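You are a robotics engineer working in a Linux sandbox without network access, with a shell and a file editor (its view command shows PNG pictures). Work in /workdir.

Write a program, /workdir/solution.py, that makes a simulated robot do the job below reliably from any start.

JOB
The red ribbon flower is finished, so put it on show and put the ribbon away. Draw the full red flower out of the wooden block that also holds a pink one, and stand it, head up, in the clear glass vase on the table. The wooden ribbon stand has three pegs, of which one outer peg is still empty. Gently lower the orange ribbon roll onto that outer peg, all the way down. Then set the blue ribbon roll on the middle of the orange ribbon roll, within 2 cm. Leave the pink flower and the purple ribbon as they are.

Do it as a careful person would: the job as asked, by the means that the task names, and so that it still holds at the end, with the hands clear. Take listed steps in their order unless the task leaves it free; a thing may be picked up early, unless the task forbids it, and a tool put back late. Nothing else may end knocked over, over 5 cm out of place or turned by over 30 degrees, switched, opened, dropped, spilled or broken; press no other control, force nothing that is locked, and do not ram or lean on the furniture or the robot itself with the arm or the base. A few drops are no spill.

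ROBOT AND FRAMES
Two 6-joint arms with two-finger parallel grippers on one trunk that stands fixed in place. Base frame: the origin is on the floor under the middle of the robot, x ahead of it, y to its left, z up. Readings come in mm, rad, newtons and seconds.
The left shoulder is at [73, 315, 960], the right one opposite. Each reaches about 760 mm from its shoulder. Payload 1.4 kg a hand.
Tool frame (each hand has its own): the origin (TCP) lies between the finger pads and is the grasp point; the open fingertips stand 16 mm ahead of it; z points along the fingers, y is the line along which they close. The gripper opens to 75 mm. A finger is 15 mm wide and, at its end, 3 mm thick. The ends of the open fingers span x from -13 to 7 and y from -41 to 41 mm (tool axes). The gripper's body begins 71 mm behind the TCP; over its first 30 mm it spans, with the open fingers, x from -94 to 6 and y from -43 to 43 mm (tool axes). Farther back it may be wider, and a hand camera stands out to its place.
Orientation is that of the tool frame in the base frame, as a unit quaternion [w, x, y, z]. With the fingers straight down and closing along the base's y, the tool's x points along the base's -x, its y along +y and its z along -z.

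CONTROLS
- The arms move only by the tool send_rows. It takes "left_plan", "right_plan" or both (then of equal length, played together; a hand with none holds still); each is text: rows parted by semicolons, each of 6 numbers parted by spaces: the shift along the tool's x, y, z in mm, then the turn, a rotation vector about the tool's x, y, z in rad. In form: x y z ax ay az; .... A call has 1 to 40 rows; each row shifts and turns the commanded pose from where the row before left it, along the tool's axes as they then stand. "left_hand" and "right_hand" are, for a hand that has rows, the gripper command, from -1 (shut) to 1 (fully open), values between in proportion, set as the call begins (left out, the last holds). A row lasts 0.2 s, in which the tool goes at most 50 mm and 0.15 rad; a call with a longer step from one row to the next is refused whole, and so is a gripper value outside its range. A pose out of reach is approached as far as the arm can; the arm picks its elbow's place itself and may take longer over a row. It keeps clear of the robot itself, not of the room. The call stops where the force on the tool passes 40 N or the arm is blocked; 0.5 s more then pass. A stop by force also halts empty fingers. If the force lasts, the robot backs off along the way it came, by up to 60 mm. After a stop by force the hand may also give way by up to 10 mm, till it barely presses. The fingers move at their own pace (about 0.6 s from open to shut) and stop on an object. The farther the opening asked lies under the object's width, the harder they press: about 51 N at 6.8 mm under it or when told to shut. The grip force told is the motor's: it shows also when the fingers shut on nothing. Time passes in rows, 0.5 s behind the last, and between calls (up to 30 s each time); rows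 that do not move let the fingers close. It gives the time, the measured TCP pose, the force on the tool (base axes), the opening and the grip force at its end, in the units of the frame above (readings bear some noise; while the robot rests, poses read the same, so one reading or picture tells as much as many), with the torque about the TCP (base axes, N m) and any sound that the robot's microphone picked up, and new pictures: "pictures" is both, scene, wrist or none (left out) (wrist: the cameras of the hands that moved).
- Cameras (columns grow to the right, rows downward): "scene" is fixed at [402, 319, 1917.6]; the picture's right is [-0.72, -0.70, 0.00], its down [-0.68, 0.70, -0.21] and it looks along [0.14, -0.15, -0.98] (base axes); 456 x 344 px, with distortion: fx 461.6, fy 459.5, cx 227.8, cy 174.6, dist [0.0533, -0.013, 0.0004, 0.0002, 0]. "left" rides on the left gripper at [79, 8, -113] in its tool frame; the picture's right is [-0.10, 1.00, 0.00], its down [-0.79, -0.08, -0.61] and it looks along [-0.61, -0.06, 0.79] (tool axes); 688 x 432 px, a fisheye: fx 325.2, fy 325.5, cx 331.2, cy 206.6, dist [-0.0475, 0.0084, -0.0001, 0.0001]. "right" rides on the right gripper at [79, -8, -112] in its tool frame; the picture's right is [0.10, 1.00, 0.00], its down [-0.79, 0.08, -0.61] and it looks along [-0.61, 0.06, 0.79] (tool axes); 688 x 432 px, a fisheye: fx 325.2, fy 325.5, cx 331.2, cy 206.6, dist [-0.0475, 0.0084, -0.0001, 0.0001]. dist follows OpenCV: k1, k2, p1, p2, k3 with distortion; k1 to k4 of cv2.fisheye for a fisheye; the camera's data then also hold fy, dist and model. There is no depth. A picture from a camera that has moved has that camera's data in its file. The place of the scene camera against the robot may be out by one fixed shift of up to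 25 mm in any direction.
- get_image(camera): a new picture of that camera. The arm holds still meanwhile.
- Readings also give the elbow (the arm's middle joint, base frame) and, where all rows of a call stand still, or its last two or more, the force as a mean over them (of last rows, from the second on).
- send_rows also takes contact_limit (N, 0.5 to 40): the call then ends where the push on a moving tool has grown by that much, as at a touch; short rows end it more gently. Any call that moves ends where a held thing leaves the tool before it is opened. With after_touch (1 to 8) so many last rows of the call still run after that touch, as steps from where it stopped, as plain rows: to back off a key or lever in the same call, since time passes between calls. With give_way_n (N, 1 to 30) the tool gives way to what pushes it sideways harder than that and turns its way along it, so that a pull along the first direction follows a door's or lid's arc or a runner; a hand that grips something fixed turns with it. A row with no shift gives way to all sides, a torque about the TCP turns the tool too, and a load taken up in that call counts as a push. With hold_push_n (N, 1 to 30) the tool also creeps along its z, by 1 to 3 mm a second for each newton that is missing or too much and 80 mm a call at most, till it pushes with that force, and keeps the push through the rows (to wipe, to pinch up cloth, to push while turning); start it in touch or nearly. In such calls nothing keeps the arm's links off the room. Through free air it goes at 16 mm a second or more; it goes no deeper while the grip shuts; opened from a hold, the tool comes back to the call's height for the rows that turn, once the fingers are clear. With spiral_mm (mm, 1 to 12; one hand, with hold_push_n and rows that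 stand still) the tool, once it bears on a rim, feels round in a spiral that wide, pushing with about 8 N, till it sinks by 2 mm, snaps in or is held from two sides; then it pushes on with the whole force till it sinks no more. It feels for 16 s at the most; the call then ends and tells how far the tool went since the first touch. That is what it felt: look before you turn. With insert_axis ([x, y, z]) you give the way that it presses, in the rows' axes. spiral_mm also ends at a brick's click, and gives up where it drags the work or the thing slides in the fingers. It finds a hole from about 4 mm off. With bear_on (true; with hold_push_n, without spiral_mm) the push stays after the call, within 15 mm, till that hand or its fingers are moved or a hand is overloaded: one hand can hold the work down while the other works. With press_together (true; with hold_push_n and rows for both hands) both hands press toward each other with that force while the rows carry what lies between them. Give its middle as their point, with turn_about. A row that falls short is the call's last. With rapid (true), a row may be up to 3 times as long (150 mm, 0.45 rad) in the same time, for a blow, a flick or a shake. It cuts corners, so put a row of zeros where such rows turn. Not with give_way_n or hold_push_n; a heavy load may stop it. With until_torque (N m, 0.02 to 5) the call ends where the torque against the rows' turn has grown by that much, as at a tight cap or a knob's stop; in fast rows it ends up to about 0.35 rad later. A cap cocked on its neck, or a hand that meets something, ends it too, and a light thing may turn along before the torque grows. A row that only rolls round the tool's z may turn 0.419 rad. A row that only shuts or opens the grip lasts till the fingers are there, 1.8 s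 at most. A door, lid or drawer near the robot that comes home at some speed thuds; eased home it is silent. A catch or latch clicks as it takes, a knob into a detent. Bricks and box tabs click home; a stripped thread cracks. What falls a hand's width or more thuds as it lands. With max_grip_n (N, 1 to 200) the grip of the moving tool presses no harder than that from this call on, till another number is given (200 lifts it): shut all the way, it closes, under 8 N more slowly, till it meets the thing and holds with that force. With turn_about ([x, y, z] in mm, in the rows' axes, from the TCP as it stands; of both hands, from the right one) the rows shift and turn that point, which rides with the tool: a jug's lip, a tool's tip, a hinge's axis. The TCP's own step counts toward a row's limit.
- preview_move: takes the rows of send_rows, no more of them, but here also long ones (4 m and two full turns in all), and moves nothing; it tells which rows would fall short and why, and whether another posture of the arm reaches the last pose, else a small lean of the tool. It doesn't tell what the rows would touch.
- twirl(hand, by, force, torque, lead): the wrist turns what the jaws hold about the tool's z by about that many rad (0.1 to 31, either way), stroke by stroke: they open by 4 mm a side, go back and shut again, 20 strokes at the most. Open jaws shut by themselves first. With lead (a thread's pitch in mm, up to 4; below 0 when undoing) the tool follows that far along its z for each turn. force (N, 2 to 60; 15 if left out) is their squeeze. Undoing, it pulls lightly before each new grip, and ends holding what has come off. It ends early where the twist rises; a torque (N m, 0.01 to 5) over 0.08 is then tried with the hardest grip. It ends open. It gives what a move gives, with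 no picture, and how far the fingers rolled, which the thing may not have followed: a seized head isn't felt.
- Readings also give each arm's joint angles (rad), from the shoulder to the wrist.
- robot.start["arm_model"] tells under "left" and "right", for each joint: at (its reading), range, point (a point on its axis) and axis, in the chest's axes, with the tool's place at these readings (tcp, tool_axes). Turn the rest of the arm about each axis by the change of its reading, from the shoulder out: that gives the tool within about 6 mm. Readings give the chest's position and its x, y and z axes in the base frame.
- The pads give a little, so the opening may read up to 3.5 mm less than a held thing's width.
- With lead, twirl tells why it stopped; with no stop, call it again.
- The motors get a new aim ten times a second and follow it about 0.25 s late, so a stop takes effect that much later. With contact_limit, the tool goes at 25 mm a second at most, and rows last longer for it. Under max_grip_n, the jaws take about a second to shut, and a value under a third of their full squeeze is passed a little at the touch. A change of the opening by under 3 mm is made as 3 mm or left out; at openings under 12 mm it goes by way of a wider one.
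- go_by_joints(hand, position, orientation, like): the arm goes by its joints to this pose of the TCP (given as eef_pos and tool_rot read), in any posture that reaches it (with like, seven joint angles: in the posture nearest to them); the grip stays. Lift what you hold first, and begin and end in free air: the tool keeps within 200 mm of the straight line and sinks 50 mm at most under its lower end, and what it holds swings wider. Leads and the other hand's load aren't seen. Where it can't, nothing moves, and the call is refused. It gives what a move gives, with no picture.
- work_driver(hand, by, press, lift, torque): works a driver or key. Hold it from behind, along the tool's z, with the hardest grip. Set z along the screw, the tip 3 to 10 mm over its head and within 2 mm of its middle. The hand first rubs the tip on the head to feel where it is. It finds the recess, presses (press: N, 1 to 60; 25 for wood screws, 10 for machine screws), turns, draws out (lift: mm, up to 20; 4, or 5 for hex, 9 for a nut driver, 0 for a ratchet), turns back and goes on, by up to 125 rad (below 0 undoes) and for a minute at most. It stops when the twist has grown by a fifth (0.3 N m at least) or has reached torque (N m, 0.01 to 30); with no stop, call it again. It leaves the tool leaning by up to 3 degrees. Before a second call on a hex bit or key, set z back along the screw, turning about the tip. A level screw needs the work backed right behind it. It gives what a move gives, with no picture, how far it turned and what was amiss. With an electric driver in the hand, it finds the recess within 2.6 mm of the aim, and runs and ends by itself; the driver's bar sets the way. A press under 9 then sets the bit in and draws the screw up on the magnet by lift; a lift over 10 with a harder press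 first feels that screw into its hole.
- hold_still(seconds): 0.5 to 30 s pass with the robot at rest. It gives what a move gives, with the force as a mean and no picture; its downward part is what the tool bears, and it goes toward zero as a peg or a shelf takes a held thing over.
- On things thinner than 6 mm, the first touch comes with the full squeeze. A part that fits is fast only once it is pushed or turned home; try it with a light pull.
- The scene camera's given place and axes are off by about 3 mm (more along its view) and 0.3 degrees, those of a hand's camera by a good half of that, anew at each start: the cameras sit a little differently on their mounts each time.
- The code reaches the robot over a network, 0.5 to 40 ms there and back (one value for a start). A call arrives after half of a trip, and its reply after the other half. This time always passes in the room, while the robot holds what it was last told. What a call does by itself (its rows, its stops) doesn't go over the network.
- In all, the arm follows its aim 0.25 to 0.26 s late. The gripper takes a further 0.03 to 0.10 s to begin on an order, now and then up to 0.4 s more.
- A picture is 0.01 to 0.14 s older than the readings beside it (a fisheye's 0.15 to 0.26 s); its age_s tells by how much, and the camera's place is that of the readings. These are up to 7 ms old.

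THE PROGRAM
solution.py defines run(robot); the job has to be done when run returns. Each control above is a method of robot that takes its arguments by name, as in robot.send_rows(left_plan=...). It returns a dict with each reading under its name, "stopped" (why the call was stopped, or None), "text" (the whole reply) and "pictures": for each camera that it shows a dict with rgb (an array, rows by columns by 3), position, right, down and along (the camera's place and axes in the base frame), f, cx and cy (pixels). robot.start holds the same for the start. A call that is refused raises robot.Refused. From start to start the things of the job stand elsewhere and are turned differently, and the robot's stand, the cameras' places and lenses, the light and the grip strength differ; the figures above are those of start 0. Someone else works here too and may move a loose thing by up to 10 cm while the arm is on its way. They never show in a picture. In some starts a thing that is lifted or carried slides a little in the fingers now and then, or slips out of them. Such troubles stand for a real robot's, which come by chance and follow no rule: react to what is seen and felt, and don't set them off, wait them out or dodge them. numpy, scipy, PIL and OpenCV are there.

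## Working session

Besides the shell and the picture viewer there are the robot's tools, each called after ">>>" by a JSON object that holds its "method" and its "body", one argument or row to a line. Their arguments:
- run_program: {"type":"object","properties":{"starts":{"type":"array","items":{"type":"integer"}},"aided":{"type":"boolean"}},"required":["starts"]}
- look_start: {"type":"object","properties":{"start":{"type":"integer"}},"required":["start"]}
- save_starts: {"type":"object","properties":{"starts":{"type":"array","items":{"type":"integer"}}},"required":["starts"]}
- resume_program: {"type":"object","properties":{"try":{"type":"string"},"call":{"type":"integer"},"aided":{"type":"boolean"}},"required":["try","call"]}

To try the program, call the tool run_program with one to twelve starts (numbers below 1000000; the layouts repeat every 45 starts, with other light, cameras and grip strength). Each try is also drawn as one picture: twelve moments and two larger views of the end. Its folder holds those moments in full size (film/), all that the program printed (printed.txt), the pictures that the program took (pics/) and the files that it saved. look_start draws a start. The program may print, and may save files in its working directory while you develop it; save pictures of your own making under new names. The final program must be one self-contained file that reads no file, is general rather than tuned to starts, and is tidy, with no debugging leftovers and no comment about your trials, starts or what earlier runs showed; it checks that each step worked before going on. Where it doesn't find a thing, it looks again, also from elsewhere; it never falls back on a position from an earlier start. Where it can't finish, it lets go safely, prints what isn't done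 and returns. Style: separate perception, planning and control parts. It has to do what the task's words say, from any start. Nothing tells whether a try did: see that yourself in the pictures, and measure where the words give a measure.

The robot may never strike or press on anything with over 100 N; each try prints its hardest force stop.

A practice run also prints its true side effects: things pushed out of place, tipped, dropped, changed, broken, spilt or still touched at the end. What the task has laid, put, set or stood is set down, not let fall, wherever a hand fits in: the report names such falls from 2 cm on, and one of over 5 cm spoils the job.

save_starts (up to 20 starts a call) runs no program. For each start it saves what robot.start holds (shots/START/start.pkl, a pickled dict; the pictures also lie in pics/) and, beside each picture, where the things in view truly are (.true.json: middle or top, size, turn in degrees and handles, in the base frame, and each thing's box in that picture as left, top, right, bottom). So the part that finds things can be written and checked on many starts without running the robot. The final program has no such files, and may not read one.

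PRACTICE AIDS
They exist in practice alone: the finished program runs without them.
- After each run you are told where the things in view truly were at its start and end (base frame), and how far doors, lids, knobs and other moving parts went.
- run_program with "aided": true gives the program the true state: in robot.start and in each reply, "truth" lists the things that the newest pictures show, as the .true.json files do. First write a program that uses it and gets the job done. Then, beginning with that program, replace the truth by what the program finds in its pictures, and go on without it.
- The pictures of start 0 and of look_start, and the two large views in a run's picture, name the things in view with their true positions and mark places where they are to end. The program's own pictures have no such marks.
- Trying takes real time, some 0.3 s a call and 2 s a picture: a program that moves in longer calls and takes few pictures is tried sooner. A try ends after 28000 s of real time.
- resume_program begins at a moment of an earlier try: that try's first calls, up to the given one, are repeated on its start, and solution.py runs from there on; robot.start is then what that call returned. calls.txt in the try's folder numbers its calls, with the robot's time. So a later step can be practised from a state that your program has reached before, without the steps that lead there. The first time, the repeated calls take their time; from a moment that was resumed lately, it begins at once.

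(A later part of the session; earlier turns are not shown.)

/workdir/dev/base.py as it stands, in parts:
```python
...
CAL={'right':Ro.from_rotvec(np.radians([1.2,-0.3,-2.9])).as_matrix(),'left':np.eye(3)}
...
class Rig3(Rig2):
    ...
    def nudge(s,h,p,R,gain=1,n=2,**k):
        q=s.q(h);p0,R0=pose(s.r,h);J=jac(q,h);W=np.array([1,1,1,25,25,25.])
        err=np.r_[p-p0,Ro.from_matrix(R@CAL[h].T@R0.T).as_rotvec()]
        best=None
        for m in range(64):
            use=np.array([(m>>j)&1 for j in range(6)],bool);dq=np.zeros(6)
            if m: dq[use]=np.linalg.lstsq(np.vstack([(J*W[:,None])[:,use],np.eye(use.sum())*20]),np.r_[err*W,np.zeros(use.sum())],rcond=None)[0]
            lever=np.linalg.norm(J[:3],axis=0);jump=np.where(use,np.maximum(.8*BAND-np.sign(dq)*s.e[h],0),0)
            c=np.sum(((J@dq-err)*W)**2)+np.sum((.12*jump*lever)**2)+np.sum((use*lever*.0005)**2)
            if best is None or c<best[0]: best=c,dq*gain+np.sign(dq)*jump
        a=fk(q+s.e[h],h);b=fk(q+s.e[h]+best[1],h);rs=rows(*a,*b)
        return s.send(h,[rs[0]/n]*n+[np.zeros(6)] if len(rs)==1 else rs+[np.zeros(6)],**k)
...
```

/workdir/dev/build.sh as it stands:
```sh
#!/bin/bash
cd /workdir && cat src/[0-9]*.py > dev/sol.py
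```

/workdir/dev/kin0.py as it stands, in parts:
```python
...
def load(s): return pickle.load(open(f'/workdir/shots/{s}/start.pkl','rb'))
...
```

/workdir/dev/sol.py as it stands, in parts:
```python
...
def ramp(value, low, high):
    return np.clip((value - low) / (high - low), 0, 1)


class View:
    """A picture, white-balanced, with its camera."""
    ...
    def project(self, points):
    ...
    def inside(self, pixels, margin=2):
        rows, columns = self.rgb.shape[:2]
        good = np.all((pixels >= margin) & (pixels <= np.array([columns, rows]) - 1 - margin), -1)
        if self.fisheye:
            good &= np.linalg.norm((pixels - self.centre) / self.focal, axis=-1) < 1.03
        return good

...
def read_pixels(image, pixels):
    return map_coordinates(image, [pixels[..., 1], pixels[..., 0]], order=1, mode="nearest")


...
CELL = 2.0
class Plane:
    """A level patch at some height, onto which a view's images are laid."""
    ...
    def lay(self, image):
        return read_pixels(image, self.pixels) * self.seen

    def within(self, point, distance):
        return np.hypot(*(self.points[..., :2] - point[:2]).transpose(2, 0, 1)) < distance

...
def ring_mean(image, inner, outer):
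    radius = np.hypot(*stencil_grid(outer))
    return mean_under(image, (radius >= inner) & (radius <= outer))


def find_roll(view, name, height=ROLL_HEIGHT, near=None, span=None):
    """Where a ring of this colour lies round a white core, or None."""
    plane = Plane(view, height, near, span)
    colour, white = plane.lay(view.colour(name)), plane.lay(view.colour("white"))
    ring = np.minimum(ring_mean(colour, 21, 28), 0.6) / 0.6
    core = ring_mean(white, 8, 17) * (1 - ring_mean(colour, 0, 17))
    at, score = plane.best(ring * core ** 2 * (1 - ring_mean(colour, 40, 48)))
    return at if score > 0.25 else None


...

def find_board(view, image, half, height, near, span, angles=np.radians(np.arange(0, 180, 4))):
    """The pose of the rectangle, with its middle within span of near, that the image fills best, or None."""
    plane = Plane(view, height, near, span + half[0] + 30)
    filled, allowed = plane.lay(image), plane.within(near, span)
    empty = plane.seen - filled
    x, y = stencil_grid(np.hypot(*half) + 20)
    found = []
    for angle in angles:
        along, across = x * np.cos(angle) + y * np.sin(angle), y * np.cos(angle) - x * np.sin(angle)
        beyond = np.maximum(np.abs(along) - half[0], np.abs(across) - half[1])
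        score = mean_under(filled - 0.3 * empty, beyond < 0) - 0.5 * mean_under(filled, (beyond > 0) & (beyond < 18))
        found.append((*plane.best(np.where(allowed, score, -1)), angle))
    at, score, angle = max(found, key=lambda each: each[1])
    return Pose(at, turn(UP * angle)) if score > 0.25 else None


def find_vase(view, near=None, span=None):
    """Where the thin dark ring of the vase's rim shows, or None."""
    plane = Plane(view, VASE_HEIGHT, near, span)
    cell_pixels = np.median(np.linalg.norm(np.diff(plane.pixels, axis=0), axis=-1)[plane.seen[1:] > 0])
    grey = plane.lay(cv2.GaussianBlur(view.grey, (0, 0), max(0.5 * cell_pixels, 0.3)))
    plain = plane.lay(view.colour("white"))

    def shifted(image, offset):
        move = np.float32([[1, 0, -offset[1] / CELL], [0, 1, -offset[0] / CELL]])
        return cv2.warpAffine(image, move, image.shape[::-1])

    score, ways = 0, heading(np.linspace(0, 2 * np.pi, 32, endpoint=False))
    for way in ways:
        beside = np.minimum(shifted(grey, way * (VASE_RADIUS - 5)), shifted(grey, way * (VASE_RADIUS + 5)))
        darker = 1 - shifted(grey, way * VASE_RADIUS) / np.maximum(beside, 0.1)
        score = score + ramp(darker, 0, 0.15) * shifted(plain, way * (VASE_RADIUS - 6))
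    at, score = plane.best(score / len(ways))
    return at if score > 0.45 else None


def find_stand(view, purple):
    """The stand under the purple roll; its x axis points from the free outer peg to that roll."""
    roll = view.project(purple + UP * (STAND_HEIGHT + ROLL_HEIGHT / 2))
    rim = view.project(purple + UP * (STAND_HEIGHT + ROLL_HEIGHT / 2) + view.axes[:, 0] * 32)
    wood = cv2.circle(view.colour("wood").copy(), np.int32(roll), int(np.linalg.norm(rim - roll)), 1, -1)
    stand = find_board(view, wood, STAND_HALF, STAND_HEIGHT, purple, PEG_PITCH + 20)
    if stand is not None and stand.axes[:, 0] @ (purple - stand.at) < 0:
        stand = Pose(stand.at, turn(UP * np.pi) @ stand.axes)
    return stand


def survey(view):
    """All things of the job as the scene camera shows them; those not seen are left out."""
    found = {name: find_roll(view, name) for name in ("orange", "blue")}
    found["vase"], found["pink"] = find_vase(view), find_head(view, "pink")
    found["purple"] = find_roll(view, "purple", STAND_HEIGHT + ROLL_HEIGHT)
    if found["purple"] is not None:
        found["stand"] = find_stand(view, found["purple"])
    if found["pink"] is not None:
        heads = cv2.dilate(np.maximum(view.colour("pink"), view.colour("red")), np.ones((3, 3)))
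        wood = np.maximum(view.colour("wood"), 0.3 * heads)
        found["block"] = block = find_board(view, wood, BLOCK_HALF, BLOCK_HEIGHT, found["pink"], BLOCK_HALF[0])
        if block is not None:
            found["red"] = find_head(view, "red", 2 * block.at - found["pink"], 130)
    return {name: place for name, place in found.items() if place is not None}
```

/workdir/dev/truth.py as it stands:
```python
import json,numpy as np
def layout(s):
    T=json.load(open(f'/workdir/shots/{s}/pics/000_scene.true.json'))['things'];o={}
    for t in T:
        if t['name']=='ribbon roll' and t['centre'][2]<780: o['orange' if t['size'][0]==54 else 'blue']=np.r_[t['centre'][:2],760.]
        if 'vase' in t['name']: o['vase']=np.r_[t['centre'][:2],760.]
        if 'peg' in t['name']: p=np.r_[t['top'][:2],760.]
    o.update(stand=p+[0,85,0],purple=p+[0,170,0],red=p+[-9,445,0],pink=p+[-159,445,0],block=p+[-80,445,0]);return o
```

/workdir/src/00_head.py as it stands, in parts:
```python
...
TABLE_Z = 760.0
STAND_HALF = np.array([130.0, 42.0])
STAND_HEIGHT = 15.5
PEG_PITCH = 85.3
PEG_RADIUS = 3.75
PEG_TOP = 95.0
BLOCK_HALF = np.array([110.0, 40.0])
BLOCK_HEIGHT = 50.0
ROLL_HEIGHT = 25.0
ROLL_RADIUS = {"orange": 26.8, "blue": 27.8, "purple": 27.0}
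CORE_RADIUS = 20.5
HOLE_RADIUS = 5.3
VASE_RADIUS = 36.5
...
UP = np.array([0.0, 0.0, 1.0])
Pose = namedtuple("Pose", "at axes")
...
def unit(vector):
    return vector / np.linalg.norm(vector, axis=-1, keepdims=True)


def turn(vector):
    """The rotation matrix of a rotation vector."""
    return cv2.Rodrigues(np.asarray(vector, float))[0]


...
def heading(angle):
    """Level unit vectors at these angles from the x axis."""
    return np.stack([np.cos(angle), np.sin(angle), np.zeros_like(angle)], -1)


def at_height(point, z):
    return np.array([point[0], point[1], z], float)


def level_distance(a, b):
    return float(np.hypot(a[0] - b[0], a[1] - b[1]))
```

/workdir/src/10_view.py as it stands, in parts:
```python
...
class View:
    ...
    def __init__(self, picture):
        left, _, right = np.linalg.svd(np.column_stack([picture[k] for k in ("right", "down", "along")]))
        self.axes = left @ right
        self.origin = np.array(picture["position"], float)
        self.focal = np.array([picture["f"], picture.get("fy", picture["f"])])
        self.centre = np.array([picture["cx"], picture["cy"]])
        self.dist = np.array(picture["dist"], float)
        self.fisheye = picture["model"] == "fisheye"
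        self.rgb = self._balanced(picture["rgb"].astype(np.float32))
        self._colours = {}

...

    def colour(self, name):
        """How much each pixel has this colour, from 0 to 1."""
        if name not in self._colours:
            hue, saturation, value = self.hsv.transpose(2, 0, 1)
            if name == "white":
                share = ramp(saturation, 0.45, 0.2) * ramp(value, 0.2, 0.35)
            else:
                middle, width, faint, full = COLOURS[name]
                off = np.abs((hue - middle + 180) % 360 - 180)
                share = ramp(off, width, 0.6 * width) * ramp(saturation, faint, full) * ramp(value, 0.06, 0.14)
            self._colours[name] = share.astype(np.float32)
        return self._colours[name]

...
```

```bash
cd /workdir && python3 - <<'E'
s=open('src/12_search.py').read()
a=s.index('def find_board');b=s.index('def find_vase')
s=s[:a]+'''def find_board(view, image, half, height, near, span):
    """The pose of the rectangle, with its middle within span of near, that the image fills best, or None."""
    plane = Plane(view, height, near, span + half[0] + 30)
    filled = plane.lay(image)
    layers = np.dstack([filled, plane.seen - filled, plane.within(near, span)]).astype(np.float32)
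    middle = (np.array(filled.shape[::-1]) - 1) / 2
    inner, outer = (tuple(np.int32(size[::-1] / CELL) * 2 + 1) for size in (half, half + 18))
    found = []
    for degrees in range(0, 180, 3):
        spin = cv2.getRotationMatrix2D(tuple(middle), degrees, 1)
        spun = cv2.warpAffine(layers, spin, filled.shape[::-1], flags=cv2.INTER_LINEAR | cv2.WARP_INVERSE_MAP)
        under, round_it = (cv2.boxFilter(spun, -1, size, normalize=False) for size in (inner, outer))
        border = (round_it - under)[..., 0] / (np.prod(outer) - np.prod(inner))
        score = (under[..., 0] - 0.3 * under[..., 1]) / np.prod(inner) - 0.5 * border - (spun[..., 2] < 0.5)
        _, best, _, cell = cv2.minMaxLoc(score)
        found.append((best, degrees, spin @ [*cell, 1]))
    score, degrees, cell = max(found, key=lambda each: each[0])
    if score < 0.25:
        return None
    return Pose(at_height(plane.points[0, 0, :2] + cell[::-1] * CELL, TABLE_Z), turn(UP * np.radians(degrees)))


'''+s[b:]
s=s.replace('''    at, score = plane.best(ring * core ** 2 * (1 - ring_mean(colour, 40, 48)))
''','''    grey = plane.lay(view.grey)
    hole = ramp(1 - ring_mean(grey, 0, 4) / np.maximum(ring_mean(grey, 9, 16), 0.1), 0.03, 0.3)
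    at, score = plane.best(ring * core ** 2 * hole * (1 - ring_mean(colour, 40, 48)))
''').replace('STAND_HALF, STAND_HEIGHT, purple','STAND_HALF, STAND_HEIGHT / 2, purple').replace('BLOCK_HALF, BLOCK_HEIGHT, found','BLOCK_HALF, BLOCK_HEIGHT / 2, found')
open('src/12_search.py','w').write(s)
E
cat > src/14_outline.py <<'E'
# ----------------------------------------------------------------------------
# Perception: fitting outlines in the hand's pictures
# ----------------------------------------------------------------------------

# Points of an edge in a thing's own frame, with the edge's direction and the way from its dark
# side to its light side; the colour channel that shows it, the dark side's colour, and how far
# in mm the real edge may stray from this ideal one.
Edge = namedtuple("Edge", "points along outward channel colour stray")
Fit = namedtuple("Fit", "at axes support")


def straight_edge(start, end, outward, count, *looks):
    points = start + np.linspace(0.05, 0.95, count)[:, None] * (end - start)
    return Edge(points, np.tile(unit(end - start), (count, 1)), np.tile(outward, (count, 1)), *looks)


def round_edge(middle, radius, angles, outward, *looks):
    ways = heading(angles)
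    return Edge(middle + ways * np.reshape(radius, (-1, 1)), np.cross(UP, ways), ways * outward, *looks)


def cylinder_edges(eye, foot, radius, height, counts, *looks):
    """The outline of an upright cylinder as seen from the eye: both sides, the top and the bottom."""
    towards = np.arctan2(*(eye - foot)[1::-1])
    graze = np.arccos(min(radius / max(level_distance(eye, foot), 1e-6), 1))
    edges = [straight_edge(foot + way * radius, foot + way * radius + UP * height, way, counts[0], *looks)
             for way in heading(towards + np.array([-graze, graze]))]
    spread = (np.arange(counts[1]) + 0.5) / counts[1] * 1.8 - 0.9
    for z, far_side in ((height, eye[2] > foot[2] + height), (0, eye[2] < foot[2])):
        angles = towards + (np.pi + spread * (np.pi - graze) if far_side else spread * graze)
        arc = round_edge(foot + UP * z, radius, angles, 1, *looks)
        edges.append(arc._replace(outward=arc.outward + UP * (1 if z else -1)))
    return edges


def box_edges(eye, half, height, *looks):
    """The long and short edges that outline a box which is seen from above."""
    edges = []
    for axis in (0, 1):
        for side in (-1, 1):
            way, along = np.eye(3)[axis] * side, np.eye(3)[1 - axis] * half[1 - axis]
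            facing = eye @ way > half[axis]
            middle = way * half[axis] + UP * (0 if facing else height)
            outward = way + UP * (-1 if facing else 1)
            edges.append(straight_edge(middle - along, middle + along, outward, int(half[1 - axis] / 2), *looks))
    return edges


def stand_outline(eye, rolls_on_peg=0):
    edges = box_edges(eye, STAND_HALF, STAND_HEIGHT, 2, "wood", 0.25)
    for place, rolls in ((-1, rolls_on_peg), (0, 0), (1, 1)):
        foot = np.array([place * PEG_PITCH, 0, STAND_HEIGHT + rolls * ROLL_HEIGHT])
        peg = cylinder_edges(eye, foot, PEG_RADIUS, PEG_TOP - foot[2], (22, 3), 2, "wood", 0.1)
        edges += peg[:3] if rolls else peg
    return edges


def roll_outline(eye, name):
    """The roll's frame lies in the middle of its underside."""
    channel = 0 if name == "blue" else 1
    edges = cylinder_edges(eye, np.zeros(3), ROLL_RADIUS[name], ROLL_HEIGHT, (12, 30), channel, name, 0.3)
    top = UP * ROLL_HEIGHT
    if (eye - top)[2] > 0.06 * np.linalg.norm(eye - top):
        angles = np.linspace(0, 2 * np.pi, 48, endpoint=False)
        radius = sum(size * np.cos(k * angles + phase) for k, (size, phase) in enumerate(CORE_SHAPE[name]))
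        edges.append(round_edge(top, radius, angles, -1, channel, None, 0.25))
        edges.append(round_edge(top, HOLE_RADIUS, angles[::2], 1, channel, None, 0.15))
    return edges


def trace_edge(view, pose, edge, reach):
    """For each point of the edge: where it is found in the picture, the normal there, and whether it is."""
    points = pose.at + edge.points @ pose.axes.T
    pixels = view.project(points)
    along = unit(view.project(points + 0.2 * edge.along @ pose.axes.T) - pixels + 1e-9)
    normal = along[:, ::-1] * [1, -1]
    outward = view.project(points + 0.2 * edge.outward @ pose.axes.T) - pixels
    normal *= np.sign((normal * outward).sum(1))[:, None]
    steps = np.arange(-reach - 2, reach + 2.01, 0.25 if reach < 4 else 0.5)
    line = pixels[:, None] + steps[:, None] * normal[:, None]
    values = sum(read_pixels(view.rgb[..., edge.channel], line + k * along[:, None]) for k in (-1, 0, 1)) / 3
    gap = int(round(1 / (steps[1] - steps[0])))
    rise = (values[:, 3 * gap:-gap] - values[:, gap:-3 * gap]) / (values[:, 3 * gap:-gap] + 0.15)
    slope = values[:, 3 * gap:-gap] - values[:, gap:-3 * gap]
    offsets = steps[2 * gap:-2 * gap]
    if edge.colour:
        colour = read_pixels(view.colour(edge.colour), line)
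        rise = rise * colour[:, :-4 * gap] * (1 - 0.5 * colour[:, 4 * gap:])
    best = np.argmax(rise * np.exp(-0.5 * (offsets / reach) ** 2), 1)
    close = np.abs(offsets - offsets[best][:, None]) < 2
    weights = np.maximum(slope - 0.6 * np.where(close, slope, 0).max(1)[:, None], 0) * close
    shift = weights @ offsets / np.maximum(weights.sum(1), 1e-9)
    visible = view.inside(pixels, 4)
    found = visible & (rise[np.arange(len(best)), best] > 0.05) & (np.abs(shift) < reach - 0.3)
    return pixels + normal * shift[:, None], normal, found, visible


def fit_outline(view, guess, outline, reaches, slack):
    """Move a thing from its guessed pose till its outline lies on the picture's edges.

    slack tells how far the guess may be out: in mm, in lean and in its turn about the upright.
    """
    pose, state = Pose(guess.at, guess.axes), np.zeros(6)
    doubt = np.array([slack[0]] * 3 + [slack[1], slack[1], slack[2]])

    def moved(by):
        return Pose(guess.at + by[:3], turn(by[3:]) @ guess.axes)

    for reach in reaches:
        edges = outline((view.origin - pose.at) @ pose.axes)
        traces = [trace_edge(view, pose, edge, reach) for edge in edges]
        targets, normals, found, visible = (np.concatenate(part) for part in zip(*traces))
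        points = np.concatenate([edge.points for edge in edges])
        stray = np.concatenate([np.full(len(edge.points), edge.stray) for edge in edges])
        stray = np.hypot(0.2, stray * view.focal[0] / np.linalg.norm(pose.at - view.origin))

        def misses(by):
            at, axes = moved(by)
            return ((view.project(at + points @ axes.T) - targets) * normals).sum(1)

        for width in (reach / 2, reach / 4, reach / 8, reach / 8):
            miss = misses(state)
            slopes = np.stack([misses(state + step) - miss for step in np.diag(doubt) * 1e-3], 1) * 1e3
            weights = found / (stray ** 2 + (miss / np.maximum(width / stray, 1)) ** 2) / 4
            normal_matrix = slopes.T @ (slopes * weights[:, None]) + np.eye(6)
            state = state - doubt * np.linalg.solve(normal_matrix, slopes.T @ (weights * miss) + state / doubt)
        pose = moved(state)
    agree = found & (np.abs(misses(state)) < 1.5 * stray + 0.3)
    return Fit(*pose, agree.sum() / max(visible.sum(), 60))


E
sed -i 's/^CORE_RADIUS = 20.5/CORE_SHAPE = {"orange": [(22.0, 0)], "blue": [(20.5, 0)]}/; s/"blue": 27.8/"blue": 28.3/; s/HOLE_RADIUS = 5.3/HOLE_RADIUS = 5.7/' src/00_head.py
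dev/build.sh
cat > dev/util.py <<'E'
import sol,pickle,sys,time,glob
from sol import *
from base import pose,CAL
np.set_printoptions(precision=2,suppress=True,linewidth=170)
def hview(r,h='right',C=None):
    v=View(r['pictures'][h]);p,R=pose(r,h);D=R@(CAL[h] if C is None else C)@R.T;v.axes=D@v.axes;v.origin=p+D@(v.origin-p);return v
def draw(v,items,crop=None,zoom=1):
    im=np.clip(v.rgb[...,::-1]*255,0,255).astype(np.uint8);im=cv2.resize(im,None,fx=zoom,fy=zoom,interpolation=cv2.INTER_CUBIC)
    for fit,outline in items:
        for e in outline((v.origin-fit.at)@fit.axes):
            t,n,ok,vis=trace_edge(v,fit,e,2.5);u=v.project(fit.at+e.points@fit.axes.T)
            for a,b,o in zip(u,t,ok):
                if abs(a).max()<2000: cv2.circle(im,tuple(np.int32(((a+.5)*zoom-.5)*16)),int(8*zoom**.7),(0,255,0) if o and np.linalg.norm(a-b)<1 else (0,255,255) if o else (255,0,255),-1,shift=4)
    if crop is not None:
        c=np.int32(v.project(crop[0])*zoom);w=int(crop[1]*zoom/2);im=cv2.copyMakeBorder(im,2*w,2*w,2*w,2*w,0);im=im[c[1]+w:c[1]+3*w,c[0]+w:c[0]+3*w]
        if im.shape[:2]!=(2*w,2*w): im=np.zeros((2*w,2*w,3),np.uint8)
    return np.ascontiguousarray(im[::-1,::-1])
def mont(ims,cols,out='/workdir/view/a.png'):
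    ims=list(ims)
    while len(ims)%cols: ims.append(ims[0]*0)
    cv2.imwrite(out,np.vstack([np.hstack(ims[i:i+cols]) for i in range(0,len(ims),cols)]))
def lean(f): return np.degrees(f.axes[:2,2])
E
cat > dev/t_stand.py <<'E'
from util import *
from truth import layout
ims=[];out=[]
for s in(1,15,46):
    L=pickle.load(open(f'runs/006_start{s}/log.pkl','rb'));T=layout(s)
    for i,r in enumerate(L[1:]):
        if 'right' not in r['pictures']: continue
        v=hview(r);t0=time.time()
        g=Pose(T['stand']+np.random.default_rng(i).normal(0,4,3)*[1,1,0],turn(UP*np.pi/2))
        f=fit_outline(v,g,stand_outline,(24,16,10,6,4,2.5,2.5),(12,.04,.08))
        print(s,i,pose(r,'right')[0].round(),(f.at+f.axes@[-85.3,0,95]-T['stand']-[0,-85.3,95]),lean(f),'%.2f %.2f'%(f.support,time.time()-t0))
        ims.append(draw(v,[(f,stand_outline)]));out.append((s,i,v,f))
pickle.dump(out,open('dev/standfits.pkl','wb'))
mont([ims[i] for i in(0,20,46,32)],2)
E
python3 dev/t_stand.py
```

```text
1 1 [ 456. -213.  900.] [ 5.77  0.32 -1.82] [1.58 0.2 ] 0.62 0.33
1 2 [ 457. -213.  899.] [ 6.28  0.43 -1.21] [0.82 0.08] 0.77 0.33
1 3 [ 459. -212.  864.] [ 6.27  0.81 -1.82] [0.81 0.08] 0.71 0.32
1 4 [ 458. -212.  824.] [ 6.16  0.82 -2.08] [0.73 0.04] 0.54 0.32
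1 5 [ 455. -214.  854.] [ 6.7  -0.46 -1.4 ] [0.7  0.05] 0.69 0.34
1 6 [ 455. -215.  897.] [ 6.28 -0.78 -1.52] [0.78 0.09] 0.80 0.32
1 7 [ 495. -210.  901.] [ 6.44 -2.21 -1.8 ] [0.54 0.17] 0.81 0.32
1 8 [ 457. -214.  899.] [ 6.07  0.53 -1.17] [0.71 0.14] 0.80 0.37
1 9 [ 458. -252.  898.] [ 6.28 -1.66 -0.48] [0.76 0.28] 0.78 0.32
1 10 [ 454. -214.  901.] [ 6.1   0.7  -1.51] [0.76 0.16] 0.80 0.31
1 11 [ 473. -278.  900.] [ 6.47  0.13 -0.18] [-0.44 -0.13] 0.66 0.31
1 12 [ 501. -194.  901.] [ 4.55 -1.32 -3.84] [0.93 0.  ] 0.66 0.32
1 13 [ 478. -232.  896.] [ 6.29 -1.16 -0.16] [0.69 0.27] 0.78 0.33
1 14 [ 477. -232.  901.] [ 5.87  0.02 -2.78] [0.87 0.27] 0.82 0.32
1 15 [ 536. -269.  892.] [ 6.04 -2.17 -1.19] [-0.11  0.36] 0.70 0.32
1 16 [ 580. -265.  890.] [ 5.22 -2.29 -2.55] [-0.16  0.21] 0.73 0.33
1 17 [ 580. -265.  879.] [ 5.89 -1.35 -1.18] [0.24 0.48] 0.68 0.33
15 1 [ 445. -138.  903.] [2.41 4.58 2.05] [0.48 0.11] 0.61 0.31
15 2 [ 448. -138.  897.] [2.83 5.27 4.44] [ 0.14 -0.31] 0.78 0.33
15 3 [ 450. -137.  865.] [2.41 4.94 3.52] [-0.07 -0.28] 0.66 0.30
15 4 [ 449. -137.  823.] [2.38 4.94 3.23] [-0.42 -0.43] 0.62 0.32
15 5 [ 446. -138.  853.] [2.31 5.1  3.92] [-0.13 -0.33] 0.65 0.32
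15 6 [ 448. -138.  894.] [2.83 5.47 4.24] [ 0.07 -0.34] 0.75 0.32
15 7 [ 485. -126.  902.] [3.76 2.65 2.74] [-0.11 -0.29] 0.77 0.32
15 8 [ 449. -138.  898.] [2.81 5.35 4.41] [ 0.13 -0.33] 0.77 0.30
15 9 [ 460. -176.  898.] [4.63 3.03 5.75] [-0.52 -0.37] 0.79 0.30
15 10 [ 448. -138.  900.] [2.74 4.95 4.33] [ 0.27 -0.27] 0.78 0.30
15 11 [ 477. -197.  901.] [5.2  5.05 1.06] [-1.85 -1.2 ] 0.78 0.31
15 12 [ 489. -109.  902.] [2.78 3.77 0.24] [ 0.23 -0.29] 0.79 0.32
15 13 [ 472. -150.  896.] [3.88 2.45 5.39] [ 0.3  -0.05] 0.72 0.32
15 14 [ 472. -152.  901.] [3.09 5.46 1.95] [ 0.23 -0.18] 0.76 0.32
15 15 [ 537. -177.  891.] [4.42 2.64 2.16] [-1.08 -0.27] 0.69 0.31
15 16 [ 579. -165.  889.] [3.19 2.58 2.17] [-1.13 -0.21] 0.71 0.31
15 17 [ 581. -165.  880.] [3.35 2.25 0.49] [-0.86 -0.13] 0.74 0.32
46 1 [ 454. -212.  898.] [ 2.53  4.16 -0.07] [1.37 0.16] 0.58 0.30
46 2 [ 456. -214.  898.] [ 2.52  4.42 -0.65] [0.69 0.03] 0.80 0.30
46 3 [ 457. -212.  867.] [ 2.82  4.64 -0.92] [ 0.83 -0.03] 0.67 0.31
46 4 [ 457. -212.  822.] [ 4.11  4.16 -1.61] [ 0.38 -0.06] 0.50 0.30
46 5 [ 456. -214.  854.] [ 3.24  2.77 -0.55] [ 0.7  -0.12] 0.63 0.32
46 6 [ 455. -213.  892.] [ 2.54  3.71 -0.5 ] [ 0.95 -0.02] 0.77 0.30
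46 7 [ 496. -212.  899.] [ 3.53  1.81 -0.94] [0.54 0.01] 0.80 0.31
46 8 [ 456. -214.  897.] [ 2.54  4.38 -0.53] [0.72 0.02] 0.79 0.30
46 9 [ 460. -252.  898.] [2.63 2.29 0.17] [0.77 0.18] 0.79 0.30
46 10 [ 454. -213.  899.] [ 2.45  4.18 -0.53] [0.9  0.08] 0.80 0.30
46 11 [ 472. -277.  902.] [1.88 2.8  0.7 ] [-0.69 -0.34] 0.63 0.31
46 12 [ 501. -194.  901.] [ 1.94  3.41 -2.23] [0.44 0.01] 0.70 0.31
46 13 [ 478. -231.  898.] [2.74 2.33 2.03] [0.72 0.23] 0.76 0.31
46 14 [ 476. -232.  903.] [ 2.36  4.21 -2.63] [0.68 0.14] 0.81 0.31
46 15 [ 539. -267.  893.] [ 2.66  2.4  -0.1 ] [-0.02  0.15] 0.69 0.31
46 16 [ 580. -265.  887.] [ 2.03  1.24 -0.73] [0.06 0.4 ] 0.65 0.31
46 17 [ 579. -266.  878.] [ 1.58  1.63 -0.31] [0.2  0.35] 0.68 0.31
```

View /workdir/view/a.png

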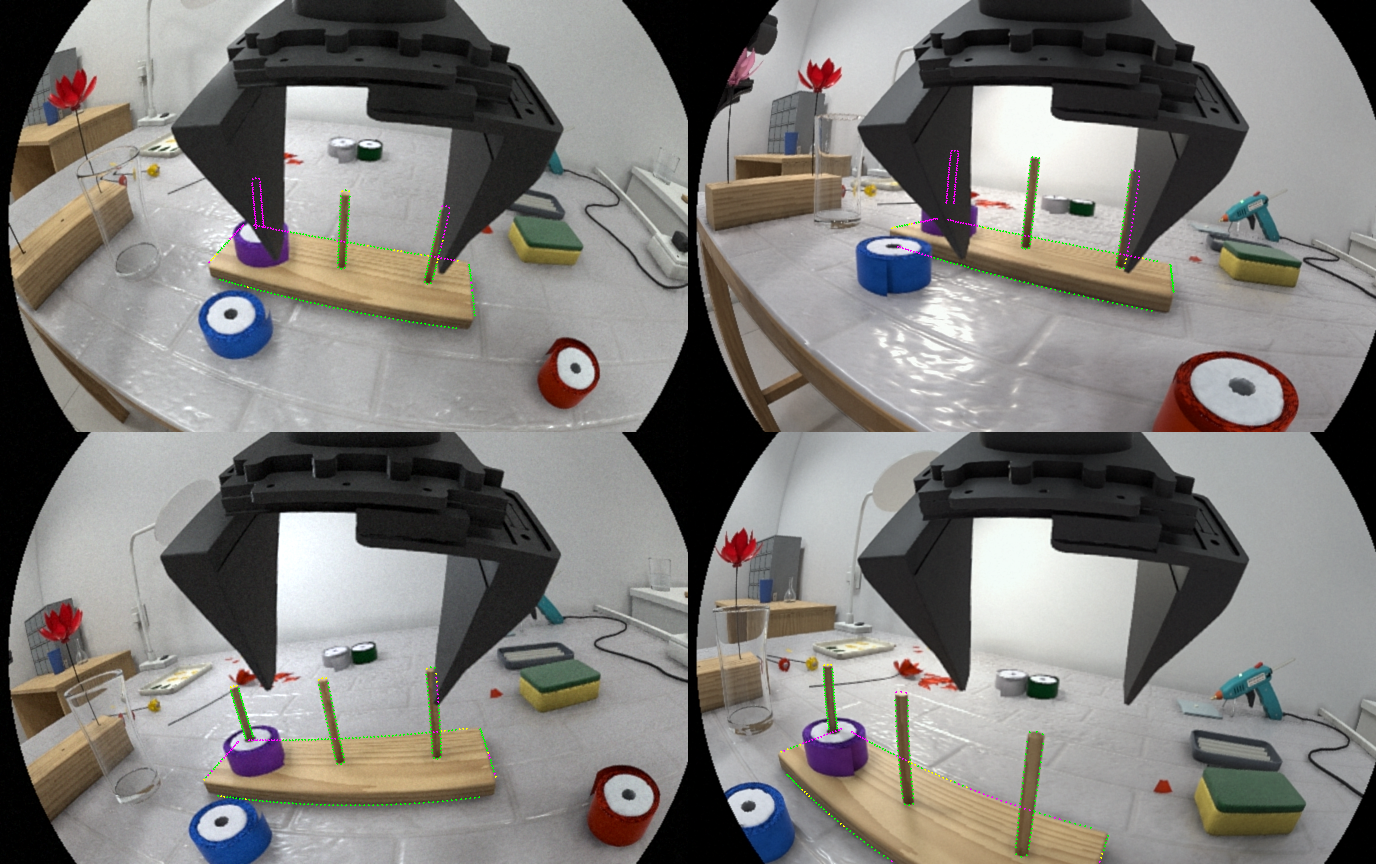

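```bash
cd /workdir && python3 - <<'E'
s=open('src/14_outline.py').read()
s=s.replace('''the colour channel that shows it, the dark''','''the mix of R, G and B that shows it, the dark''').replace('"points along outward channel colour stray"','"points along outward mix colour stray"')
s=s.replace('STAND_HEIGHT, 2, "wood", 0.25)','STAND_HEIGHT, (-0.9, 0, 1), "wood", 0.2)').replace('(22, 3), 2, "wood", 0.1)','(22, 3), (-0.3, 0, 1), "wood", 0.1)')
s=s.replace('channel = 0 if name == "blue" else 1','mix = (1, 0, -0.3) if name == "blue" else (-0.3, 1, 0)').replace('(12, 30), channel,','(12, 30), mix,').replace('-1, channel, None','-1, mix, None').replace('1, channel, None','1, (0.3, 0.4, 0.3), None')
s=s.replace('''    values = sum(read_pixels(view.rgb[..., edge.channel], line + k * along[:, None]) for k in (-1, 0, 1)) / 3
''','''    values = sum(read_pixels(view.mixed(edge.mix), line + k * along[:, None]) for k in (-1, 0, 1)) / 3
''').replace('''    rise = (values[:, 3 * gap:-gap] - values[:, gap:-3 * gap]) / (values[:, 3 * gap:-gap] + 0.15)
    slope = values[:, 3 * gap:-gap] - values[:, gap:-3 * gap]
''','''    rise = slope = values[:, 3 * gap:-gap] - values[:, gap:-3 * gap]
''').replace('best] > 0.05)','best] > 0.02)')
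open('src/14_outline.py','w').write(s)
s=open('src/10_view.py').read()
s=s.replace('self._colours = {}','self._images = {}').replace('self._colours','self._images').replace('''    def colour(self, name):''','''    def mixed(self, mix):
        """The weighted sum of the red, green and blue channels."""
        if mix not in self._images:
            self._images[mix] = self.rgb @ np.float32(mix)
        return self._images[mix]

    def colour(self, name):''')
open('src/10_view.py','w').write(s)
E
dev/build.sh; python3 dev/t_stand.py > /dev/null; cat > dev/t_stand2.py <<'E'
from util import *
F=pickle.load(open('dev/standfits.pkl','rb'))
ims=[]
for i,pts in((13,([-85,0,90],[-130,-42,8],[130,42,8])),(20,([0,0,90],[-130,42,8],[0,0,16]))):
    s,_,v,f=F[i]
    for p in pts: ims.append(draw(v,[(f,stand_outline)],(f.at+f.axes@p,56),8))
mont(ims,3)
# geometry
import sol
names=['L','W','H','pitch','rad','top'];G=np.array([130,42,15.5,85.3,3.75,95.])
def setG(G): sol.STAND_HALF=G[:2].copy();sol.STAND_HEIGHT,sol.PEG_PITCH,sol.PEG_RADIUS,sol.PEG_TOP=G[2:]
for it in range(3):
    A=[];b=[];R=[]
    for k,(s,i,v,f) in enumerate(F):
        setG(G);f=fit_outline(v,f,stand_outline,(2.5,2.5),(12,.04,.08));F[k]=(s,i,v,f);eye=(v.origin-f.at)@f.axes
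        E=stand_outline(eye);t,n,ok,_=(np.concatenate(x) for x in zip(*[trace_edge(v,f,e,2.5) for e in E]));kind=np.concatenate([[j]*len(e.points) for j,e in enumerate(E)])
        def res(x,G):
            sol.STAND_HALF=np.array([130,42.]);c=[len(e.points) for e in E];setG(G);EE=stand_outline(eye)
            P=np.concatenate([e.points if len(e.points)==m else e.points[0]+np.linspace(0,1,m)[:,None]*(e.points[-1]-e.points[0]) for e,m in zip(EE,c)])
            return ((v.project(f.at+x[:3]+P@(turn(x[3:])@f.axes).T)-t)*n).sum(1)[ok]
        z=np.zeros(6);r0=res(z,G);w=1/np.sqrt(1+(r0/.4)**2)
        Jx=np.stack([(res(d,G)-r0)/d.sum() for d in np.diag([1e-2]*3+[1e-4]*3)],1)*w[:,None];Jg=np.stack([(res(z,G+d)-r0)/.001 for d in np.eye(6)*.001],1)*w[:,None]
        Pj=np.eye(len(r0))-Jx@np.linalg.pinv(Jx);A.append(Pj@Jg);b.append(Pj@(r0*w));R.append(np.c_[kind[ok],r0])
    A=np.vstack(A);b=np.concatenate(b);R=np.vstack(R);fr=[0,1,2,4,5];G[3]=85
    if it: G[fr]-=np.linalg.lstsq(A[:,fr],b,rcond=None)[0]
    print(G,[(j,round(np.median(R[R[:,0]==j,1]),2),round(np.median(abs(R[R[:,0]==j,1])),2)) for j in range(15) if (R[:,0]==j).any()])
E
python3 dev/t_stand2.py | sed 's/np.float64//g'
```

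```text
[130.    42.    15.5   85.     3.75  95.  ] [(0, (0.3), (0.31)), (1, (0.62), (0.64)), (2, (0.09), (0.14)), (3, (0.27), (0.33)), (4, (0.12), (0.17)), (5, (-0.2), (0.22)), (6, (0.7), (1.06)), (7, (0.2), (0.2)), (8, (-0.06), (0.15)), (9, (0.09), (0.16)), (10, (1.23), (1.23)), (11, (0.53), (0.53)), (12, (-0.09), (0.14)), (13, (0.04), (0.12)), (14, (1.62), (1.62))]
[129.05  40.9   15.75  85.     3.75  94.43] [(0, (0.53), (0.54)), (1, (0.82), (0.86)), (2, (0.08), (0.12)), (3, (0.28), (0.34)), (4, (0.16), (0.19)), (5, (-0.23), (0.25)), (6, (0.73), (1.22)), (7, (0.18), (0.19)), (8, (-0.08), (0.17)), (9, (0.13), (0.17)), (10, (1.37), (1.37)), (11, (0.55), (0.55)), (12, (-0.05), (0.13)), (13, (0.03), (0.12)), (14, (1.6), (1.6))]
[128.83  40.97  15.32  85.     3.74  93.76] [(0, (0.08), (0.15)), (1, (0.32), (0.33)), (2, (0.05), (0.12)), (3, (0.12), (0.17)), (4, (0.06), (0.12)), (5, (-0.1), (0.13)), (6, (0.46), (0.73)), (7, (0.2), (0.2)), (8, (0.01), (0.11)), (9, (0.07), (0.13)), (10, (1.0), (1.06)), (11, (0.47), (0.47)), (12, (-0.08), (0.12)), (13, (0.05), (0.1)), (14, (1.54), (1.54))]
```

View /workdir/view/a.png

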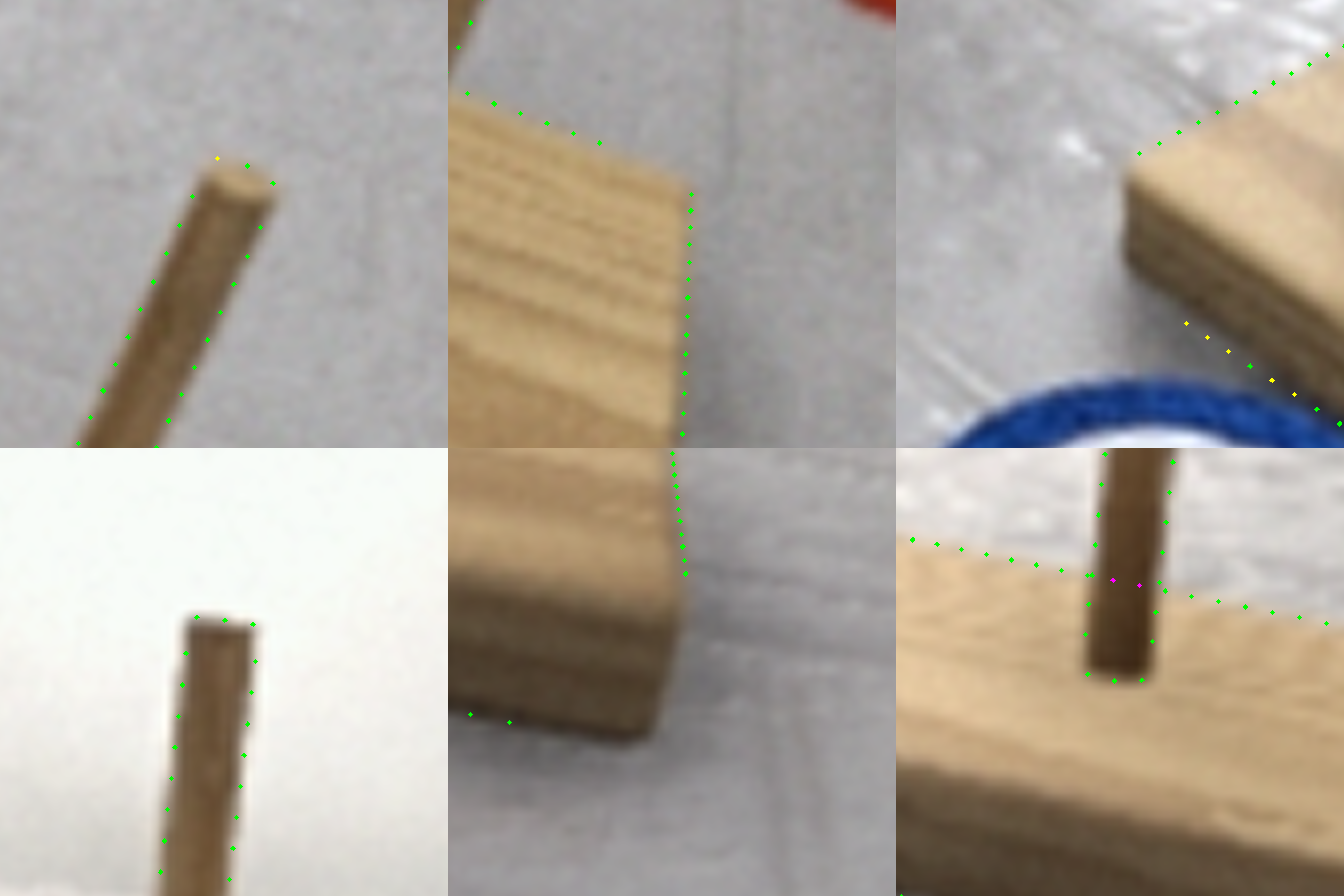

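```bash
cd /workdir && sed -i 's/range(3):/range(5):/; s/G=np.array(\[130,42,15.5,85.3,3.75,95.\])/G=np.array([128.8,41,15.3,85,3.74,93.])/; s/    if it: G/    G/; s/^F=pickle.load(\(.*\))$/F=pickle.load(\1)/' dev/t_stand2.py && python3 dev/t_stand2.py | sed 's/np.float64//g'
```

```text
[128.8   41.06  15.08  85.     3.74  92.75] [(0, (-0.01), (0.13)), (1, (0.11), (0.14)), (2, (0.03), (0.1)), (3, (0.04), (0.13)), (4, (-0.01), (0.1)), (5, (-0.03), (0.11)), (6, (-0.04), (0.6)), (7, (0.36), (0.36)), (8, (0.05), (0.11)), (9, (0.03), (0.12)), (10, (0.21), (0.56)), (11, (0.6), (0.6)), (12, (-0.07), (0.11)), (13, (0.03), (0.1)), (14, (0.51), (0.56))]
[128.84  41.11  14.95  85.     3.74  92.61] [(0, (-0.02), (0.12)), (1, (0.06), (0.11)), (2, (0.03), (0.09)), (3, (0.01), (0.11)), (4, (-0.03), (0.1)), (5, (-0.02), (0.1)), (6, (-0.06), (0.52)), (7, (0.46), (0.46)), (8, (0.05), (0.11)), (9, (0.02), (0.12)), (10, (0.11), (0.51)), (11, (0.66), (0.66)), (12, (-0.06), (0.11)), (13, (0.01), (0.1)), (14, (0.41), (0.49))]
[128.86  41.15  14.87  85.     3.74  92.52] [(0, (-0.02), (0.12)), (1, (0.04), (0.1)), (2, (0.02), (0.09)), (3, (0.0), (0.11)), (4, (-0.03), (0.1)), (5, (-0.02), (0.1)), (6, (-0.14), (0.49)), (7, (0.52), (0.52)), (8, (0.06), (0.11)), (9, (0.01), (0.12)), (10, (0.05), (0.45)), (11, (0.71), (0.71)), (12, (-0.06), (0.11)), (13, (0.01), (0.1)), (14, (0.33), (0.49))]
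[128.88  41.17  14.83  85.     3.74  92.47] [(0, (-0.01), (0.11)), (1, (0.04), (0.09)), (2, (0.02), (0.09)), (3, (-0.0), (0.11)), (4, (-0.03), (0.1)), (5, (-0.02), (0.1)), (6, (-0.19), (0.55)), (7, (0.56), (0.56)), (8, (0.06), (0.11)), (9, (0.01), (0.12)), (10, (0.0), (0.42)), (11, (0.74), (0.74)), (12, (-0.05), (0.11)), (13, (0.01), (0.1)), (14, (0.29), (0.47))]
[128.89  41.19  14.8   85.     3.74  92.44] [(0, (-0.01), (0.11)), (1, (0.03), (0.09)), (2, (0.02), (0.09)), (3, (-0.0), (0.11)), (4, (-0.03), (0.1)), (5, (-0.02), (0.1)), (6, (-0.22), (0.54)), (7, (0.58), (0.58)), (8, (0.06), (0.11)), (9, (0.01), (0.12)), (10, (-0.0), (0.42)), (11, (0.75), (0.75)), (12, (-0.05), (0.11)), (13, (0.0), (0.1)), (14, (0.27), (0.44))]
```

```bash
cd /workdir && python3 - <<'E'
s=open('src/14_outline.py').read()
a=s.index('def box_edges');b=s.index('def roll_outline')
s=s[:a]+'''def box_edges(eye, half, height, *looks):
    """The four rounded edges that outline a box which is seen from above."""
    edges = []
    for axis in (0, 1):
        for side in (-1, 1):
            way, along = np.eye(3)[axis] * side, np.eye(3)[1 - axis] * half[1 - axis]
            facing = eye @ way > half[axis]
            middle = way * (half[axis] - BEVEL) + UP * (BEVEL if facing else height - BEVEL)
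            outward = unit(np.cross(along, middle - eye))
            outward *= np.sign(outward @ (way + UP * (-1 if facing else 1)))
            middle = middle + BEVEL * outward
            edges.append(straight_edge(middle - along, middle + along, outward, int(half[1 - axis] / 2), *looks))
    return edges


def stand_outline(eye, rolls_on_peg=0):
    wood_on_grey, dark_on_light = (-0.9, 0, 1), (-0.3, 0, 1)
    edges = box_edges(eye, STAND_HALF, STAND_HEIGHT, wood_on_grey, "wood", 0.15)
    for place, rolls in ((-1, rolls_on_peg), (0, 0), (1, 1)):
        foot = np.array([place * PEG_PITCH, 0, STAND_HEIGHT + rolls * ROLL_HEIGHT])
        *sides, top, bottom = cylinder_edges(eye, foot, PEG_RADIUS, PEG_TOP - foot[2], (22, 3),
                                             dark_on_light, "wood", 0.1)
        edges += sides + [top._replace(mix=wood_on_grey)] + ([] if rolls else [bottom])
    return edges


'''+s[b:]
open('src/14_outline.py','w').write(s)
s=open('src/00_head.py').read()
s=s.replace('STAND_HEIGHT = 15.5','STAND_HEIGHT = 16.0\nBEVEL = 2.0').replace('PEG_PITCH = 85.3','PEG_PITCH = 85.0').replace('PEG_TOP = 95.0','PEG_TOP = 93.3')
open('src/00_head.py','w').write(s)
s=open('dev/t_stand2.py').read()
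s=s.replace('[128.8,41,15.3,85,3.74,93.]','[129.5,42,16,85,3.74,93.3,2]').replace('sol.PEG_TOP=G','sol.PEG_TOP,sol.BEVEL=G').replace('np.eye(6)*.001','np.eye(7)*.001').replace('fr=[0,1,2,4,5]','fr=[0,1,2,4,5,6]').replace('range(5)','range(6)')
open('dev/t_stand2.py','w').write(s)
E
dev/build.sh;  python3 dev/t_stand2.py | sed 's/np.float64//g' | tail -3
```

```text
[129.59  42.2   16.3   85.     3.75  94.68   3.07] [(0, (0.02), (0.08)), (1, (-0.03), (0.09)), (2, (0.01), (0.08)), (3, (-0.01), (0.11)), (4, (-0.02), (0.1)), (5, (-0.03), (0.1)), (6, (-0.17), (0.23)), (7, (-0.03), (0.09)), (8, (0.07), (0.12)), (9, (0.01), (0.11)), (10, (-0.05), (0.17)), (11, (0.17), (0.19)), (12, (-0.02), (0.11)), (13, (-0.0), (0.09)), (14, (0.33), (0.63))]
[129.59  42.2   16.3   85.     3.75  94.7    3.07] [(0, (0.01), (0.08)), (1, (-0.04), (0.09)), (2, (0.01), (0.08)), (3, (-0.01), (0.11)), (4, (-0.02), (0.1)), (5, (-0.03), (0.1)), (6, (-0.11), (0.19)), (7, (-0.02), (0.09)), (8, (0.07), (0.12)), (9, (0.02), (0.11)), (10, (-0.0), (0.17)), (11, (0.17), (0.19)), (12, (-0.02), (0.11)), (13, (-0.0), (0.09)), (14, (0.38), (0.67))]
[129.59  42.2   16.3   85.     3.75  94.71   3.07] [(0, (0.01), (0.08)), (1, (-0.04), (0.1)), (2, (0.01), (0.08)), (3, (-0.0), (0.11)), (4, (-0.02), (0.1)), (5, (-0.03), (0.1)), (6, (-0.09), (0.18)), (7, (-0.02), (0.08)), (8, (0.07), (0.12)), (9, (0.02), (0.11)), (10, (0.02), (0.17)), (11, (0.17), (0.19)), (12, (-0.02), (0.11)), (13, (-0.0), (0.09)), (14, (0.41), (0.67))]
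```

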